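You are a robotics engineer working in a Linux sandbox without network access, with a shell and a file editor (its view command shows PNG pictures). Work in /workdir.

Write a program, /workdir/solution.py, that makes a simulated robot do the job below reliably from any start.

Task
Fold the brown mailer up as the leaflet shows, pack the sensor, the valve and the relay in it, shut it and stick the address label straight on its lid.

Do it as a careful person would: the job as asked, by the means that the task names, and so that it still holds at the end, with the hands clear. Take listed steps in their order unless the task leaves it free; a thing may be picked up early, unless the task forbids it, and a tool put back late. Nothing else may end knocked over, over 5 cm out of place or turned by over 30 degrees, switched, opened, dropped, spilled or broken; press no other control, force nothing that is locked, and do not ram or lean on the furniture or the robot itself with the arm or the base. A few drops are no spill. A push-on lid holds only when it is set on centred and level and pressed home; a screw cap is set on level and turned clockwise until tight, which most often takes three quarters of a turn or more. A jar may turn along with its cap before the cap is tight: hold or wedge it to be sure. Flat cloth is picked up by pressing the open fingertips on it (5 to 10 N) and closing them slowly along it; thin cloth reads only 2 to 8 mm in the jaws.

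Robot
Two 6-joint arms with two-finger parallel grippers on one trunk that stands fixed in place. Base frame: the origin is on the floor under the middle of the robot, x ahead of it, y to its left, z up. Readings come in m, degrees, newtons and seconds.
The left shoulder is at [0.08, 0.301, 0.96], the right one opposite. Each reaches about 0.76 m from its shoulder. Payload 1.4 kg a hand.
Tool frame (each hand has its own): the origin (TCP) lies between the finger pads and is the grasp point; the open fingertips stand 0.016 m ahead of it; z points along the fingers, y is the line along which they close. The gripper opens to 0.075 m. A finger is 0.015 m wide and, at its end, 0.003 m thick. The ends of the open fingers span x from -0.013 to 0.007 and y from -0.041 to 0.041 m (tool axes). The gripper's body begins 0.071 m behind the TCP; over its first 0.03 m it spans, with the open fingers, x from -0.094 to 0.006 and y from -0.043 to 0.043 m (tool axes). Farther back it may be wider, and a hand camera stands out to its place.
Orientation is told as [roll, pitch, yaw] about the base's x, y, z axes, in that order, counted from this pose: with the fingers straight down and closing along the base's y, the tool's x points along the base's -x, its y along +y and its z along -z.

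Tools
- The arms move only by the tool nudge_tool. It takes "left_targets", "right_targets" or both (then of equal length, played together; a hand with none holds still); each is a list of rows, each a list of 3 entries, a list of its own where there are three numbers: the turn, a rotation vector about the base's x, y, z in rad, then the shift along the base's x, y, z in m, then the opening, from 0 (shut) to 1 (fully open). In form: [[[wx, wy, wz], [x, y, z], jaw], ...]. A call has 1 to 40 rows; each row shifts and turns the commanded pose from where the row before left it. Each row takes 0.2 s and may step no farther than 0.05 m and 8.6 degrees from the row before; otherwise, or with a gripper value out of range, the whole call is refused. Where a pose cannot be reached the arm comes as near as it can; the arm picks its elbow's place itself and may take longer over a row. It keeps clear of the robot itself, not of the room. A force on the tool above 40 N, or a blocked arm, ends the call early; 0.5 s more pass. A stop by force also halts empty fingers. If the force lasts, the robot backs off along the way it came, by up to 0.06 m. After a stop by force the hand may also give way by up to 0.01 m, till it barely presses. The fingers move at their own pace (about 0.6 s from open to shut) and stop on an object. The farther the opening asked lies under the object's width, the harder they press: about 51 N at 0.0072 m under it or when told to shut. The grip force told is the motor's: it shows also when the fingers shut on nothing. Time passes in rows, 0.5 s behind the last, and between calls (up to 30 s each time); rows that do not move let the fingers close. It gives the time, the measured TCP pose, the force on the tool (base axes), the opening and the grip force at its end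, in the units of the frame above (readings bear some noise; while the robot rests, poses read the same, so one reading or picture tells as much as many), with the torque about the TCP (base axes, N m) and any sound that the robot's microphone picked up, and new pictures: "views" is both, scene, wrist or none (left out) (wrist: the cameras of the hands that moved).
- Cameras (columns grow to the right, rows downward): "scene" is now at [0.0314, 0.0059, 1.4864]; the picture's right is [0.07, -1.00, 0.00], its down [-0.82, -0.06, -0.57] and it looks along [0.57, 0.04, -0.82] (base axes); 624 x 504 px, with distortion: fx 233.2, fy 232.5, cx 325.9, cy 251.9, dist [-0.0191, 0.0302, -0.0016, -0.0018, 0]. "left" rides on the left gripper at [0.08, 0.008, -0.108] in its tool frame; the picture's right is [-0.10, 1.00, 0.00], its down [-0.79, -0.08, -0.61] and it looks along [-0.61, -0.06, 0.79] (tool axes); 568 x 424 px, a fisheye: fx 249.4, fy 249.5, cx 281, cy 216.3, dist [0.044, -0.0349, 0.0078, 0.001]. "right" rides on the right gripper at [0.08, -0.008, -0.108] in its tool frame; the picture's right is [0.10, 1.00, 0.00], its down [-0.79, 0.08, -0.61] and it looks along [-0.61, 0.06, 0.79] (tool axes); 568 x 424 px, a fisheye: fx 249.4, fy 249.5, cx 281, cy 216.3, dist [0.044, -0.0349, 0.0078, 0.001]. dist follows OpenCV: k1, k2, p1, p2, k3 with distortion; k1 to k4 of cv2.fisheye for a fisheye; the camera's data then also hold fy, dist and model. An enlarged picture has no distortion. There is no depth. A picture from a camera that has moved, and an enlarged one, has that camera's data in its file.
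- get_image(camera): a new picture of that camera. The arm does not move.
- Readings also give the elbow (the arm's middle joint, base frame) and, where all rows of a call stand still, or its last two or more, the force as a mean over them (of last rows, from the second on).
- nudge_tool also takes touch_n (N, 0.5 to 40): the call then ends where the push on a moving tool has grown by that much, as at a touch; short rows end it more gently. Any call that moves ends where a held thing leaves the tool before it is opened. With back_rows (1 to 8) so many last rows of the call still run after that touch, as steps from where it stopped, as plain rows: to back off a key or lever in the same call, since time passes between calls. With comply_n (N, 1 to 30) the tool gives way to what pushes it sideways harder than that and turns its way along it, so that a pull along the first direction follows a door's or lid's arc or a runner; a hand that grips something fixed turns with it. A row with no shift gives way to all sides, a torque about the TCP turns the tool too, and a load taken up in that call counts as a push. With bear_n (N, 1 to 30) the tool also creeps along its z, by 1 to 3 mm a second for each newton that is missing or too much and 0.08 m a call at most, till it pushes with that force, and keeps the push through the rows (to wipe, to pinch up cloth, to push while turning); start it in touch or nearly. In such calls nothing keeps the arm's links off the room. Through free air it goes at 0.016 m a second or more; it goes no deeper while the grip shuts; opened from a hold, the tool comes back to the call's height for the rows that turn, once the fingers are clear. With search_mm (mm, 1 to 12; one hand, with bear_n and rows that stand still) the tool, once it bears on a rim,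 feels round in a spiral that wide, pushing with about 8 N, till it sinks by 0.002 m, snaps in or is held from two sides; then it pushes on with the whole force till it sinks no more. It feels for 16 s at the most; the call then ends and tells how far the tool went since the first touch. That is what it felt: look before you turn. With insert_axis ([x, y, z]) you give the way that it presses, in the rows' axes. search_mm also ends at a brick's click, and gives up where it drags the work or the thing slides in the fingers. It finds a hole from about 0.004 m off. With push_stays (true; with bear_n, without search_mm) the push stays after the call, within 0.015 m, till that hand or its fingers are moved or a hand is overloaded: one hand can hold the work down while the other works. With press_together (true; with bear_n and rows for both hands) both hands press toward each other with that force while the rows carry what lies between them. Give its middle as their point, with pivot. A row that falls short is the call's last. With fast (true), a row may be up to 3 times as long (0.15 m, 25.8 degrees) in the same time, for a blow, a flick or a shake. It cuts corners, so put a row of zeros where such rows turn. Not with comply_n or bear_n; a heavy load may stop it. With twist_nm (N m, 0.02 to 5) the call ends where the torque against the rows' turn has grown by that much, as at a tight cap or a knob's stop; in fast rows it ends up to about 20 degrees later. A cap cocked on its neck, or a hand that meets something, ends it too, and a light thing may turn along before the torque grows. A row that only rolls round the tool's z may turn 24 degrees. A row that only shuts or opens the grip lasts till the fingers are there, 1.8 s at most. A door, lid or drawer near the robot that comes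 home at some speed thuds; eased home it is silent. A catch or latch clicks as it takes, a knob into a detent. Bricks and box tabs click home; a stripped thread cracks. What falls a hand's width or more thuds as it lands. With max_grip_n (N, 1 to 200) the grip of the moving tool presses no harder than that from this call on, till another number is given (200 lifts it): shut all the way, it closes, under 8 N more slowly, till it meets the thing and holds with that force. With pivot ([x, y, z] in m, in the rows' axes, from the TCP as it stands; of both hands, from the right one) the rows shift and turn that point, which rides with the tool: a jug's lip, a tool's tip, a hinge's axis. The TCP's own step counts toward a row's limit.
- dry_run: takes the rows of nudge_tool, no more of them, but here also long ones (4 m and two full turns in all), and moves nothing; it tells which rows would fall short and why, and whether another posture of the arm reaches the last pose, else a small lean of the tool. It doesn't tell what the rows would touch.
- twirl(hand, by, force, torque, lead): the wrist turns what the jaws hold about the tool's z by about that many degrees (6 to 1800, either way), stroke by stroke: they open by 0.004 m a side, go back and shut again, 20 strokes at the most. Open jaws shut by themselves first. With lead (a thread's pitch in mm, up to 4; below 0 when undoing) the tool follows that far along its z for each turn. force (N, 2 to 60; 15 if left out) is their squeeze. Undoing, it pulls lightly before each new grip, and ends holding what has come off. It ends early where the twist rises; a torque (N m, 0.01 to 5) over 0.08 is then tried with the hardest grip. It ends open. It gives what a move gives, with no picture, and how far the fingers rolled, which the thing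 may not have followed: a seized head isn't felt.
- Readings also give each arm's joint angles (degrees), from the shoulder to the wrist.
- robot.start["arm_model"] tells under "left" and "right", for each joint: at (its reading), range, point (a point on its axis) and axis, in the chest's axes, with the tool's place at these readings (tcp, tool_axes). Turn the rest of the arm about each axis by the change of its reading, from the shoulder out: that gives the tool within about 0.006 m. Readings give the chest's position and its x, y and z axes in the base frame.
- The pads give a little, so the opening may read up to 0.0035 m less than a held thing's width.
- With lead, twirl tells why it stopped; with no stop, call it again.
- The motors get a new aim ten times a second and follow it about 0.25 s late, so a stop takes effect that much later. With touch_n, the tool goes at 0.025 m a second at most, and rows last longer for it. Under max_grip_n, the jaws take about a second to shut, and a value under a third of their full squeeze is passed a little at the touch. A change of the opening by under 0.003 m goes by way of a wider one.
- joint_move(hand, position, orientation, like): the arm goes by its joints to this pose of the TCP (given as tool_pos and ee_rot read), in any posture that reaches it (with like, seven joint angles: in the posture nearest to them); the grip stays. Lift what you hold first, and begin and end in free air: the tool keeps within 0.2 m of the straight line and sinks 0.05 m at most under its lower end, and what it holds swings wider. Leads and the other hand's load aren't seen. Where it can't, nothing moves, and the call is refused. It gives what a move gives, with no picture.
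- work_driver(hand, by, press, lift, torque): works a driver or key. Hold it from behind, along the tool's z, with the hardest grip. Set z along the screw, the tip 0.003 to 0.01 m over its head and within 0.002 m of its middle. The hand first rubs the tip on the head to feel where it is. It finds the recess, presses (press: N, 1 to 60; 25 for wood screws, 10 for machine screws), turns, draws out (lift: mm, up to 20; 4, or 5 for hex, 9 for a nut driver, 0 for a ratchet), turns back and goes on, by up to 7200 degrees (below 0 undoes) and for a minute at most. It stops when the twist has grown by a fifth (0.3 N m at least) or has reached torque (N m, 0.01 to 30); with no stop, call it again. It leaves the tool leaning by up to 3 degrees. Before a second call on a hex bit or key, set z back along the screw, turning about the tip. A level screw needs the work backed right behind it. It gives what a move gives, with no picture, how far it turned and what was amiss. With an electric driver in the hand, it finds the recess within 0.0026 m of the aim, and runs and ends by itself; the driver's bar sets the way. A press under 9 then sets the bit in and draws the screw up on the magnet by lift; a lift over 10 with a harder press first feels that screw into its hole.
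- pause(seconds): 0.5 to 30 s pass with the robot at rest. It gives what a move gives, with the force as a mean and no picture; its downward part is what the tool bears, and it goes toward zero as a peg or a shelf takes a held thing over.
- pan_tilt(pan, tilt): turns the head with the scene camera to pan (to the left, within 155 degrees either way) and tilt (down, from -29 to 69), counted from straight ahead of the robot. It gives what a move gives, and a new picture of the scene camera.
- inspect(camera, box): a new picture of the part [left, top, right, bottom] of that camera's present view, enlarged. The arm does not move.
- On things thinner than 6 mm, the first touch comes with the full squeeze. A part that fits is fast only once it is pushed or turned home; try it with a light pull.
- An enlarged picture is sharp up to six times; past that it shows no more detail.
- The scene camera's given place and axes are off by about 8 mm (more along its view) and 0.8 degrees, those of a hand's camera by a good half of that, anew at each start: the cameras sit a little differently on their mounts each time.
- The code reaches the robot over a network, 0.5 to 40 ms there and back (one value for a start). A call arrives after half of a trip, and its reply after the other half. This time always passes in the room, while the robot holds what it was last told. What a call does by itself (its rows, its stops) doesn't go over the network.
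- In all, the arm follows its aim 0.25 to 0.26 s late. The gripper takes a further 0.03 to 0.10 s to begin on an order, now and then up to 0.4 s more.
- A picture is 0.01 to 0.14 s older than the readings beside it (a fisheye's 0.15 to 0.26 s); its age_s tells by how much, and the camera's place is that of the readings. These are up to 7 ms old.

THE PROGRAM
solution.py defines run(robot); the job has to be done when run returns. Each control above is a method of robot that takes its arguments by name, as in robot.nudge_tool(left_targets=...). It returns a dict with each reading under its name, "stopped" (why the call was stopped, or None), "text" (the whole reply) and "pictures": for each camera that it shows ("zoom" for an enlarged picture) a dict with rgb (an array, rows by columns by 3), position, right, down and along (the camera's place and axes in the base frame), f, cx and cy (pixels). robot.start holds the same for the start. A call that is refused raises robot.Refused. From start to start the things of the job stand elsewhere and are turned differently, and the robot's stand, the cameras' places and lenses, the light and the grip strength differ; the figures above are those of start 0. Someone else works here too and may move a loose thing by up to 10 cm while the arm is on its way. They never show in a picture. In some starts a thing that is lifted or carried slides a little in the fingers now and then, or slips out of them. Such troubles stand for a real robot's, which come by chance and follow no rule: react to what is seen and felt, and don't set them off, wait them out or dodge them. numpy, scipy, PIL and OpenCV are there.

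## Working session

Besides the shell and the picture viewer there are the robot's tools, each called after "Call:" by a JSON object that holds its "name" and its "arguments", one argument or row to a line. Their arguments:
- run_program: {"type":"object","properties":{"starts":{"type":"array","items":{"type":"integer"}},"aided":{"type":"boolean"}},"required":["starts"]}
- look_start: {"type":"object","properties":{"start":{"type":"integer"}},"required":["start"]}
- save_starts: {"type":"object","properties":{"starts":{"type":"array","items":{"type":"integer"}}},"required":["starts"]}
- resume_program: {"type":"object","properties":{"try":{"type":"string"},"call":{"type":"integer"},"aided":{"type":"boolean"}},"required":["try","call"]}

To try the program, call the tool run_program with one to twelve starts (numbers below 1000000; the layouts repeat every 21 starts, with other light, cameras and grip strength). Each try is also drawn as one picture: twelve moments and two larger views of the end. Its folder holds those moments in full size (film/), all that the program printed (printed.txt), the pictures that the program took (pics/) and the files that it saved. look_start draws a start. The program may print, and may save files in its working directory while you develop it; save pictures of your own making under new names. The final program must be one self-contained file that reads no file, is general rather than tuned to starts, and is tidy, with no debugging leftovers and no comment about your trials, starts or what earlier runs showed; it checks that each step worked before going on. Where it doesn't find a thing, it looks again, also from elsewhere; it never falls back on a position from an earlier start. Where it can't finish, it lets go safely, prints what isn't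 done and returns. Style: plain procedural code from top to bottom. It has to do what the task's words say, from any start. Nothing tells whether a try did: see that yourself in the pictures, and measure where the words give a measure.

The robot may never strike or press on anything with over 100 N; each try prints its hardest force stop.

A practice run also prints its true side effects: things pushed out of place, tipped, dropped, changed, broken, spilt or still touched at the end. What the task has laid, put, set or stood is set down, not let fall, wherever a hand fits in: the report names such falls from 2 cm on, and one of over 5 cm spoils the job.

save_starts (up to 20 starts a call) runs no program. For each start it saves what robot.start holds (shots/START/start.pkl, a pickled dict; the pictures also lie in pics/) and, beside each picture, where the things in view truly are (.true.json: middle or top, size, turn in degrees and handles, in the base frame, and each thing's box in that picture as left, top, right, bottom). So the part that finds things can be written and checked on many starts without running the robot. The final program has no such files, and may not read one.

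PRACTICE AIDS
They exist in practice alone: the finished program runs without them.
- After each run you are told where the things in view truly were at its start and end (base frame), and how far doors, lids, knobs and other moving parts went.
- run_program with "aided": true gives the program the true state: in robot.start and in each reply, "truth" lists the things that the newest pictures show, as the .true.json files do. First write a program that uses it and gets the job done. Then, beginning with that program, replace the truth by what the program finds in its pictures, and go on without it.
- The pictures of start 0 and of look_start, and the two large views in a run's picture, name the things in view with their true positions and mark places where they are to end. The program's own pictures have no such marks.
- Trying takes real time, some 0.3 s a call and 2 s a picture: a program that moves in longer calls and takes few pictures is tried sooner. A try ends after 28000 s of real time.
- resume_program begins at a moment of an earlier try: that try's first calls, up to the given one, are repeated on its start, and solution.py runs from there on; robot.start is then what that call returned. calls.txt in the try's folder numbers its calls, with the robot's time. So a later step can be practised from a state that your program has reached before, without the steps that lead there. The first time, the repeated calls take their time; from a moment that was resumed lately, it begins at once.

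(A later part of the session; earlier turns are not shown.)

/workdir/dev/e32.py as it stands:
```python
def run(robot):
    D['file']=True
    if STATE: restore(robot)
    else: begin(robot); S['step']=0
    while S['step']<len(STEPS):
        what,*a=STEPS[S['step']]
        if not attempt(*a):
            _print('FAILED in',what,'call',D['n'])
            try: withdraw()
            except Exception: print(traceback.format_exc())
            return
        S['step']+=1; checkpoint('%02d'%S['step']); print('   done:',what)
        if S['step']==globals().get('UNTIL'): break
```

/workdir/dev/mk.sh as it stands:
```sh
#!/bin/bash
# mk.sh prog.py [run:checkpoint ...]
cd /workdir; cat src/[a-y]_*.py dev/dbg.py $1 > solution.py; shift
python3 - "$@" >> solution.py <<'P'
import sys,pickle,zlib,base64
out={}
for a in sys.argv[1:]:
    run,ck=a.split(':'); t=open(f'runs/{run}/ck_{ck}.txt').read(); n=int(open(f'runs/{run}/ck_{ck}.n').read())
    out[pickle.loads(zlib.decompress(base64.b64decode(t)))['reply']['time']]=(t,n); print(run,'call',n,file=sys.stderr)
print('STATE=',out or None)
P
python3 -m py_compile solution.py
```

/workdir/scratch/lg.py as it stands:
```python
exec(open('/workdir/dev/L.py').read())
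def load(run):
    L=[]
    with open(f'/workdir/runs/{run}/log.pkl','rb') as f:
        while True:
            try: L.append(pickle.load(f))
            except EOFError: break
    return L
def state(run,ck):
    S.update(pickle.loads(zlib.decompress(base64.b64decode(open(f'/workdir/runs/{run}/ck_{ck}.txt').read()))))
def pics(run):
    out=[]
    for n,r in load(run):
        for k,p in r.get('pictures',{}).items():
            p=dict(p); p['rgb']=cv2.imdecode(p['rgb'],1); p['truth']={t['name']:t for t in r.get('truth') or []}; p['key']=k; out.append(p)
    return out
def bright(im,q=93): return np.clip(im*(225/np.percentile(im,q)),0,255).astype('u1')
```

```bash
cd /workdir; cat src/f_fold.py
```

```text
# ---------------------------------------------------------------- creasing the flat blank

OTHER = {'left': 'right', 'right': 'left'}
LETTER = {'left': 'L', 'right': 'R'}


def park():
    travel(**{h: [parked(h)] for h in SIDE})


def check(moved=8, **unsure):
    """Parks the hands and looks at the mailer; the keywords tell by how much its folds may differ from what was meant."""
    park()
    return look(moved=moved, unsure=unsure)


def fold(name):
    return S['folds'].get(name, 0)


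def lift(height=70, **jaws):
    """Takes the load off the named hands, sets their jaws, and raises them."""
    ways = {h: shifted(S[h]['way'], force=np.zeros(3)) for h in jaws}
    move(**{h: [w] + [{**w, 'jaw': jaws[h]}] * (3 if abs(jaws[h] - S[h]['jaw']) > 3 else 0) + [shifted(w, height * Z)]
            for h, w in ways.items()})


def stretch(h, x, y):
    """How far the fingers have to slant ahead, as a tangent, for the hand to reach down to a place on the mailer."""
    return np.clip((np.linalg.norm(at(S['box'], [x, y, 0])[:2] - [60, 300 * SIDE[h]]) - 490) / 170, 0, 0.6)


def crease(h, hinge, out, closing, length, force, slant):
    """A flap that hand h folds: a point of its hinge, the way to its free edge, the force that it takes there,
    and how the fingers slant along the hinge."""
    return dict(h=h, hinge=np.array([*hinge, CARD / 2]), out=out, closing=closing, length=length, force=force, slant=slant)


def on_flap(c, angle, inset=0, push=0, turning=0, drop=0, lean=4.5, jaw=OPEN):
    """The way that puts the outer finger's pad under a flap at an angle, pushing toward its hinge and round it."""
    out = c['out']
    along, normal = out * cos(angle) + Z * sin(angle), Z * cos(angle) - out * sin(angle)
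    place = c['hinge'] + (c['length'] - inset) * along - CARD / 2 * normal - drop * Z
    slant = c['slant'] * (1 + 0.75 * np.clip((angle - 10) / 50, 0, 1))
    sign = out @ c['closing']
    return aim(place, -out * sin(lean) - Z * cos(lean) + slant, sign * (out * cos(lean) - Z * sin(lean)),
               [min(5, 30 * np.linalg.norm(slant)), sign * jaw / 2, 16], turning * normal - push * along, jaw=jaw)


def pin(h, x, y, lean, ahead=0, force=16):
    """The way of shut fingers that hold the card down."""
    return aim([x, y, CARD + 1], [SIDE[h] * sin(lean), ahead, -cos(lean)], -X, force=-force * Z, jaw=0)


def idle(w, up=0, **more):
    """The same way without its force, and higher."""
    return shifted(w, up * Z, np.zeros(3), **more)


def pinned(h, hold, ways, step=8):
    """Moves hand h, while the other one holds the card down and leans against its push."""
    leaning = [{**hold, 'force': hold['force'] + w['force'] * [-0.7, -0.7, 0]} for w in ways]
    move(step=step, **{h: ways, OTHER[h]: leaning})


def set_down(h, w, hold, jaw=0, height=80):
    """Brings hand h close over its way w, and the other one to its hold, which it comes to with that opening."""
    g = OTHER[h]
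    travel(**{h: [idle(w, height, jaw=w['jaw']), idle(w, 25)], g: [idle(hold, height, jaw=jaw), idle(hold, 45 if jaw else 30)]})
    if jaw:
        settle(g, close=3, tries=2)
    before = S['box']
    look(h)
    w, hold = ({**v, 'pose': S['box'] @ inv(before) @ v['pose']} for v in (w, hold))
    move(step=6, **{h: [idle(w, 8)], g: [idle(hold)] + [idle(hold, jaw=0)] * (3 if jaw else 0) + [hold]})
    settle(h, close=1.2)
    return hold


def catch_edge(c, hold):
    """Lifts a flat flap by the friction of one pad on its edge, far enough for it to stay off the table."""
    h, force, start = c['h'], c['force'], on_flap(c, 0, -6)
    pinned(h, hold, [start, shifted(start, force=-5 * Z), on_flap(c, 0, -6, 1, -3), on_flap(c, 0, 0, 3, -3), on_flap(c, 0, 0, 7, -5)], 4)
    debug('in', miss(h))
    for angle, share in ((0, -0.55), (5, 0.17), (15, 0.45), (30, 0.72)):
        pinned(h, hold, [on_flap(c, angle, 0, 7, share * force)], 5)
    pinned(h, hold, [on_flap(c, 40, 0, 7, force), on_flap(c, 50, 0, 7, force)], 7)
    debug('catch', miss(h))
    pinned(h, hold, [on_flap(c, 50), on_flap(c, 35, -6), on_flap(c, 15, -10)], 12)


def swept(c, angle, effort=1, jaw=24):
    """The way of the finger that takes a flap round: under its edge at first, then on its outer face."""
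    t = np.clip((angle - 45) / 40, 0, 1)
    drop = min(12, c['length'] * sin(min(angle, 90)) - 1.5) * (1 - t)
    return on_flap(c, angle, 13 * t, effort * (3.5 - 2.8 * t), effort * c['force'] * (1 + 0.15 * t), drop, 18,
                   OPEN + t * (jaw - OPEN))


def sweep(c, rest, top):
    """The ways that take a flap from where it rests to an angle."""
    under = swept(c, rest, 0)
    ways = [shifted(under, 10 * c['out'], jaw=under['jaw']), shifted(under, force=-2.5 * c['out'])]
    ways += [swept(c, a) for a in np.linspace(rest + 12, min(top, 168), int((top - rest) / 13))]
    return ways + [on_flap(c, 172, 10, -0.5 * c['force'], 4 + 2.5 * c['force'], 0, 18, 24)] * (top == 180)


def let_go(c, top, bottom):
    return [swept(c, a, 0) for a in range(top, bottom - 1, -15)]


def crease_back_ear(h):
    """Gets a back ear off the table or, where it is so already, folds it over."""
    s = SIDE[h]
    ear = crease(h, (-90 * s, 85), -s * X, -X, 54, 2.6, 0.7 * stretch(h, -50 * s, 85) * Y)
    rest = fold('back_ear' + LETTER[h])
    hold = set_down(h, on_flap(ear, 0, -6) if rest < 13 else sweep(ear, rest, 180)[0],
                    pin(OTHER[h], 38 * s, 85, 17, max(0.45, stretch(OTHER[h], 35 * s, 90)), 14))
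    if rest < 13:
        catch_edge(ear, hold)
    else:
        pinned(h, hold, sweep(ear, rest, 180), 9)
        pinned(h, hold, let_go(ear, 160, 70), 14)
    lift(**{h: S[h]['jaw'], OTHER[h]: 0})
    S['folds']['back_ear' + LETTER[h]] = 20 if rest < 13 else 90


def wall_frame(wall, angle):
    """The mailer's axes, turned along with the front or the back wall."""
    t = 1 if wall == 'back' else -1
    return S['box'] @ turn(t * X, angle, np.array([0, 59 * t, CARD / 2]))


def start_front_crease():
    """Pins the front wall and tilts the rest of the blank up by an ear: the wall then stays off the table."""
    grasp, hold = aim([-90, 85, 25], stretch('left', -75, 95) * Y - Z, -X), pin('right', 35, -71, 12, force=20)
    travel(left=[idle(grasp, 70, jaw=40)], right=[idle(hold, 90, jaw=0), idle(hold, 20)])
    move(step=10, left=[grasp], right=[idle(hold), hold])
    move(rest=2, left=[{**grasp, 'jaw': 0}])
    debug('pinch', gap('left'), miss('left'))
    require(gap('left') > 0.8, 'the fingers have missed the ear')

    def tilted(angle, force):
        T = wall_frame('front', -angle) @ inv(S['box'])
        return {**grasp, 'pose': T @ grasp['pose'], 'force': T[:3, 2] * force}

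    move(step=12, left=[tilted(a, min(3.2, a / 4)) for a in (12, 24, 38)])
    debug('tilted', miss('left'))
    require(gap('left') > 0.8, 'the ear has slipped out of the fingers')
    move(step=15, left=[tilted(24, 0), tilted(12, 0), tilted(6, 0), tilted(0, -1)],
         right=[shifted(hold, force=-8 * Z), idle(hold), idle(hold, 10), idle(hold, 25)])
    lift(left=40, right=0)
    S['folds']['front'] = 12


def crease_front():
    x = 63 * (S['box'][1, 3] > 100)
    wall = crease('left', (x - 38, -59), -Y, Y, 65, 4.5, 0.4 * X)
    rest = fold('front')
    hold = set_down('left', sweep(wall, rest, 180)[0], pin('right', x + 15, -18, 50))
    if rest < 35:
        pinned('left', hold, sweep(wall, rest, 90) + let_go(wall, 80, 35))
    far = pin('right', min(x + 22, 78), 30, 50)
    move(step=10, right=[idle(hold), idle(hold, 15), idle(far, 15), idle(far), far])
    ways = sweep(wall, max(rest, 40), 180)
    pinned('left', far, ways)
    debug('178', miss('left'))
    if miss('left')[1] < -5:
        S['left']['trim'][:3] -= 0.7 * (miss('left')[1] + 3) * S['box'][:3, 1]
        pinned('left', far, ways[-3:])
        debug('178b', miss('left'))
        S['left']['trim'] = np.zeros(6)
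    pinned('left', far, let_go(wall, 165, 60), 12)
    lift(left=S['left']['jaw'], right=0)
    S['folds'].update(front=86, front_earL=-39, front_earR=-39)


def crease_front_ear(h):
    """Pushes a front ear round till it lies on the wall, which the other hand holds."""
    s = SIDE[h]

    def behind(angle, force):
        along, normal = -s * X * cos(angle) + Y * sin(angle), s * X * sin(angle) + Y * cos(angle)
        return aim([-90 * s, -60, 38] + 35 * along - 7 * normal, [0.3 * s, 0.02, -1] + 0.3 * normal, -X, force=force * normal, jaw=0)

    rest = int(fold('front_ear' + LETTER[h]))
    hold = aim([55 * s, -61, 40], [-0.45 * s, 0, -1], -s * Y, force=-12 * Z, jaw=0)
    hold = set_down(h, behind(rest - 30, 0), hold, jaw=40)
    pinned(h, hold, [behind(rest - 30, 0), behind(rest, 1)] + [behind(a, 3) for a in range(rest + 20, 165, 15)] + [behind(175, 6)], 9)
    debug('ear', miss(h))
    pinned(h, hold, [behind(a, 0) for a in range(160, 59, -20)], 14)
    lift(**{h: 0, OTHER[h]: 30})
    S['folds']['front_ear' + LETTER[h]] = 90


# ---------------------------------------------------------------- rolling the side walls

def rolling(h, angle, effort=1):
    """The way of the finger that takes a side flap up (to 90) and its inner wall over and down (to 270).

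    The other finger comes down behind the outer wall.
    """
    out = -SIDE[h] * X

    def toward(a):
        return out * cos(a) + Z * sin(a)

    rise, over = min(angle, 90), max(angle - 90, 0)
    place = (93 * out + CARD / 2 * Z + 65.5 * toward(rise) + 6.5 * toward(rise + over / 2) + 44 * toward(angle)
             - np.interp(angle, [18, 35, 55], [14, 8, 2.5]) * toward(angle + 90) + 22 * Y)
    lean = np.interp(angle, [55, 90, 150, 180, 225, 245], [50, 32, 30, 22, 6, -6])
    jaw = np.interp(angle, [85, 135, 180, 200, 225, 250, 270], [0, 60, 58, 50, 40, 24, 12])
    force = (np.interp(angle, [85, 105, 200, 240], [2, 4.5, 4.5, 2]) * toward(angle + 90)
             - np.interp(angle, [30, 90, 130, 170], [0.5, 2, 1, 0]) * toward(angle))
    force = force if angle < 190 else force * Z
    return aim(place, -out * sin(lean) - Z * cos(lean) + np.interp(angle, [20, 70], [0.4, 0.9]) * Y,
               SIDE[h] * (out * cos(lean) - Z * sin(lean)),
               [0, -SIDE[h] * (jaw / 2 + np.interp(angle, [150, 210], [2.5, 0])), 16], effort * force, jaw=jaw)


def crease_side(h):
    """Gets a pad under a side flap while the other hand lifts the mailer by its front wall, and creases the flap.

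    Returns the way of that other hand, which still holds the wall.
    """
    s, g = SIDE[h], OTHER[h]

    def under(angle, force):
        along, normal = -s * X * cos(angle) + Z * sin(angle), s * X * sin(angle) + Z * cos(angle)
        lean, jaw = np.interp(angle, [40, 90], [50, 30]), np.interp(angle, [45, 85], [OPEN, 45])
        return aim([-93 * s, -15, 0] + 131 * along, [s * sin(lean), np.interp(angle, [15, 60], [0.32, 0.5]), -cos(lean)], -X,
                   [0, s * jaw / 2, -8], force * (normal - 0.25 * along), jaw=jaw)

    beside = shifted(under(14, 0), -34 * s * X, jaw=OPEN)
    hold = set_down(h, beside, aim([42 * s, -61, 38], [-0.7 * s, 0, -1], -s * Y, force=-2 * Z, jaw=0), jaw=36)
    move(step=14, **{h: [beside, under(14, 0)], g: [idle(hold, 56)] * 2})
    hold = shifted(hold, force=-14 * Z)
    move(step=10, **{h: [under(14, 0.5), under(14, 1.2), under(14, 1.4)], g: [idle(hold, 25), idle(hold), hold]})
    debug('down')
    pinned(h, hold, [under(a, 2) for a in range(22, 93, 10)], 12)
    debug('up', miss(h))
    pinned(h, hold, [under(a, 0) for a in (80, 60, 45, 30)] + [shifted(under(30, 0), [-75 * s, 0, 20])], 20)
    S['folds']['outer' + LETTER[h]] = 42
    return hold


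def on_back_ear(h, angle, lean, force=(0, 0, 0)):
    """The way that pinches a back ear while its wall stands at an angle."""
    place = at(inv(S['box']) @ wall_frame('back', angle), [-90 * SIDE[h], 100, 27])
    return aim(place, [0, sin(lean), -cos(lean)], -X, force=force, jaw=0)


def raise_back(h):
    """Stands the back wall up by its ear, in several goes, and returns the way that holds it so."""
    g = OTHER[h]

    def hold(up=0, force=0):
        return shifted(pin(g, 35 * SIDE[h], -10, 18, 0.5), up * Z, -force * Z, jaw=0)

    def steepest(angle):
        return next((a for a in range(-2, 30, 2) if margin(h, idle(on_back_ear(h, angle, a), 15)['pose']) > 3
                     and joints_for(h, on_back_ear(h, angle, a)['pose'])[2] - S[h]['offsets'][2] > 40), 30)

    S['folds']['floor'] = 0
    travel(**{h: [idle(on_back_ear(h, fold('back'), 12), 80, jaw=36)], g: [hold(150), hold(40)]})
    approach(g, [hold(40), hold(15)])
    move(step=12, **{g: [hold(), hold(force=8)]})
    for _ in range(8):
        move(step=12, **{h: [idle(on_back_ear(h, fold('back'), steepest(fold('back'))), 12, jaw=36)]})
        look(moved=4, unsure={'back': 5}, needed=False)
        if where(g)[1] < -18:
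            move(step=6, **{g: [idle(S[g]['way']), hold(3), hold(force=8)]})
        rest, lean = fold('back'), steepest(fold('back'))
        grasp = on_back_ear(h, rest, lean)
        move(step=12, **{h: [idle(grasp)]})
        settle(h, close=2.5, tries=2)
        move(rest=2, **{h: [grasp]})
        require(gap(h) > 0.8, 'the fingers have missed the ear')
        S[h]['trim'] = np.zeros(6)
        spin = min(56 - lean, 87 - rest)
        ways = [on_back_ear(h, rest + a, lean + a, -6 * Z) for a in np.linspace(0, spin, 6)]
        move(step=8, **{h: ways})
        rep(h, 'raised')
        S['folds']['back'] = rest + spin
        look(moved=4, unsure={'back': 5}, needed=False)
        lean += spin
        if lean + 87 - fold('back') < 59:
            break
        move(step=15, **{h: [idle(w) for w in ways[-2:1:-1]] + [idle(ways[2], jaw=36)] * 2})
        S['folds']['back'] = 0.56 * fold('back') - 13
    lift(140, **{g: 0})
    travel(**{g: [parked(g)]})
    for least in (85, 85, 85, 83.5):
        lean = min(lean + 87 - fold('back'), 62)
        S['folds']['back'] = 87
        held = on_back_ear(h, 87, lean, -9 * Z)
        move(step=8, **{h: [held]})
        look(moved=4, unsure={'back': 4})
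        if see_fold('front', [front_edge(g)], FRONT_ANGLES) and fold('front') < least - 2:
            push_front_wall(g)
        elif least < fold('back') < 177 - least:
            return held
    raise Failed('the front and back walls do not stand up')


def push_front_wall(h):
    """Pushes the front wall upright where it leans out."""
    def before(y, force=0):
        return aim([-50 * SIDE[h], y, 48], [0.45 * SIDE[h], 0, -1], SIDE[h] * Y, force=force * Y, jaw=0)

    travel(**{h: [idle(before(-100), 90, jaw=0), before(-100)]})
    approach(h, [before(-100), before(-88)])
    move(step=6, **{h: [before(-63, 1.5), before(-100)]})
    lift(110, **{h: 0})
    travel(**{h: [parked(h)]})
    S['folds']['front'] = 90


def roll_side(h, hold):
    """Stands a creased side flap up, turns its inner wall over and down, and squeezes it till the tabs click."""
    beside = shifted(rolling(h, 28, 0), -25 * SIDE[h] * X, jaw=0)
    travel(**{h: [shifted(beside, [-20 * SIDE[h], 0, 90], jaw=0), beside]})
    pinned(h, hold, [rolling(h, 28, 0)] + [rolling(h, a, np.clip((a - 40) / 45, 0.1, 1)) for a in range(36, 91, 9)], 12)
    debug('up', miss(h))
    pinned(h, hold, [rolling(h, a) for a in range(105, 181, 15)], 10)
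    debug('level', miss(h))
    pinned(h, hold, [rolling(h, a) for a in range(195, 241, 15)], 8)
    debug('down', miss(h), gap(h)); peek('down')
    pinned(h, hold, [rolling(h, a) for a in (250, 260, 270)], 6)
    seat_tabs(h)
    lift(90, **{h: 36})
    lift(90, **{OTHER[h]: 36})
    S['folds'].update({name + LETTER[h]: 90 for name in ('outer', 'top', 'inner')})


def seat_tabs(h):
    """Squeezes a rolled wall, then slides down it till the palm presses its tabs home."""
    def astride(z, inward, force=0, jaw=0):
        w = aim([-89.5 * SIDE[h], 25, z], [-SIDE[h] * sin(inward), 1, -cos(inward)],
                [-cos(inward), 0, SIDE[h] * sin(inward)], force=-force * Z, jaw=jaw)
        return {**w, 'point': np.array([7, 0, -55.0])}

    for inward in (4, 10, 10):
        if inward > 4:
            move(step=10, **{h: [astride(22, inward, jaw=28)] * 2})
        move(step=6, rest=4, **{h: [astride(26, inward)]})
        rep(h, 'squeezed'); debug('')
        if gap(h) < 11:
            move(step=6, rest=1, options=dict(max_grip_n=8), **{h: [astride(26, -2)]})
            move(step=6, rest=2, **{h: [astride(14, -2, 8), astride(14, -2, 20)]})
            rep(h, 'pressed'); debug('')
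        move(step=10, options=dict(max_grip_n=200), **{h: [astride(20, -2, jaw=gap(h) + 4)]})
        if S['clicks'] > 1:
            return


def press_side(h):
    """Presses a rolled wall down from above."""
    top = aim([-87.5 * SIDE[h], -5, 69], 0.35 * Y - Z, SIDE[h] * Y, jaw=0)
    above = shifted(top, [-30 * SIDE[h], -30, 70], jaw=0)
    travel(**{h: [above, shifted(top, 12 * Z)]})
    settle(h, close=1)
    move(step=6, rest=2, **{h: [shifted(top, force=-3 * Z), shifted(top, force=-20 * Z)]})
    move(step=15, **{h: [idle(top), idle(top, 15), above]})
```

```bash
cd /workdir; dev/mk.sh dev/e32.py; cat dev/st.py dev/ear2.py dev/lg.sh
```

```text
exec(open('/workdir/scratch/lg.py').read())
import sys,glob
np.set_printoptions(precision=0,suppress=True,linewidth=220)
for pre in sys.argv[1:]:
  for d in sorted(glob.glob('/workdir/runs/%s_start*'%pre)):
    run=d.split('/')[-1]; t=open(d+'/dbg.txt').read()
    if 'done: the first side flap' not in t: continue
    ck=re.findall(r'CHECKPOINT (\d+)[^\n]*\n   done: the first side flap',t)[0]
    state(run,ck); h=OTHER[first_hand()]
    def steepest(angle):
        return next((a for a in range(-2, 30, 2) if margin(h, idle(on_back_ear(h, angle, a), 15)['pose']) > 3
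                     and joints_for(h, on_back_ear(h, angle, a)['pose'])[2] - S[h]['offsets'][2] > 40), 30)
    seg=t.split('done: the first side flap')[1].split('Trouble')[0].split('done:')[0]
    print(run,int(run.split('start')[1])%21,h[0],S['box'][:2,3],round(heading(S['box'])),'front',S['front'],[steepest(a) for a in (0,20,30)],joints_for(h,idle(on_back_ear(h,25,0),15)['pose'])-S[h]['offsets'],'goes',seg.count('raised'))
exec(open('/workdir/scratch/lg.py').read())
import sys,glob
np.set_printoptions(precision=0,suppress=True,linewidth=220)
for pre in sys.argv[1:]:
  for d in sorted(glob.glob('/workdir/runs/%s_start*'%pre)):
    run=d.split('/')[-1]; t=open(d+'/dbg.txt').read()
    if 'done: the right back ear' not in t: continue
    seg=t.split('done: the right back ear')[1]
    state(run,'05'); L=load(run); o=[]
    for h,g in (('left','right'),('right','left')):
        m=re.search(r'\[(\d+)\] look '+h,seg)
        if not m: continue
        n=int(m[1])
        for i in (n-2,n+1):
            S['reply']=L[i-1][1]; S[g]['local']=np.zeros(6)
            o.append(at(inv(S['box'])@tool_pose(g),TIP)-[-55*SIDE[g],-61,70 if i<n else 40])
    print(run,int(run.split('start')[1])%21,*o)
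#!/bin/bash
# lg.sh run from-pattern to-pattern [width] : a terse part of the debug log
awk "/$2/,/$3/" /workdir/runs/$1/dbg.txt | grep -v "stops so far[^,]*, the hardest at [0-9]* N'\]" | grep -v '^  File\|^    \|Traceback\|\] part \|^$' | sed -E 's/ +-?0\. +-?0\. +-?0\. +-?0\. +-?0\. +-?0\. / /; s/[LR](front|back)ear=(8[7-9]|9[0-5]) //g; s/[LR]outer=(89|90) //g; s/the commanded pose is now the measured one//; s/ +/ /g' | cut -c1-${4:-170}
```

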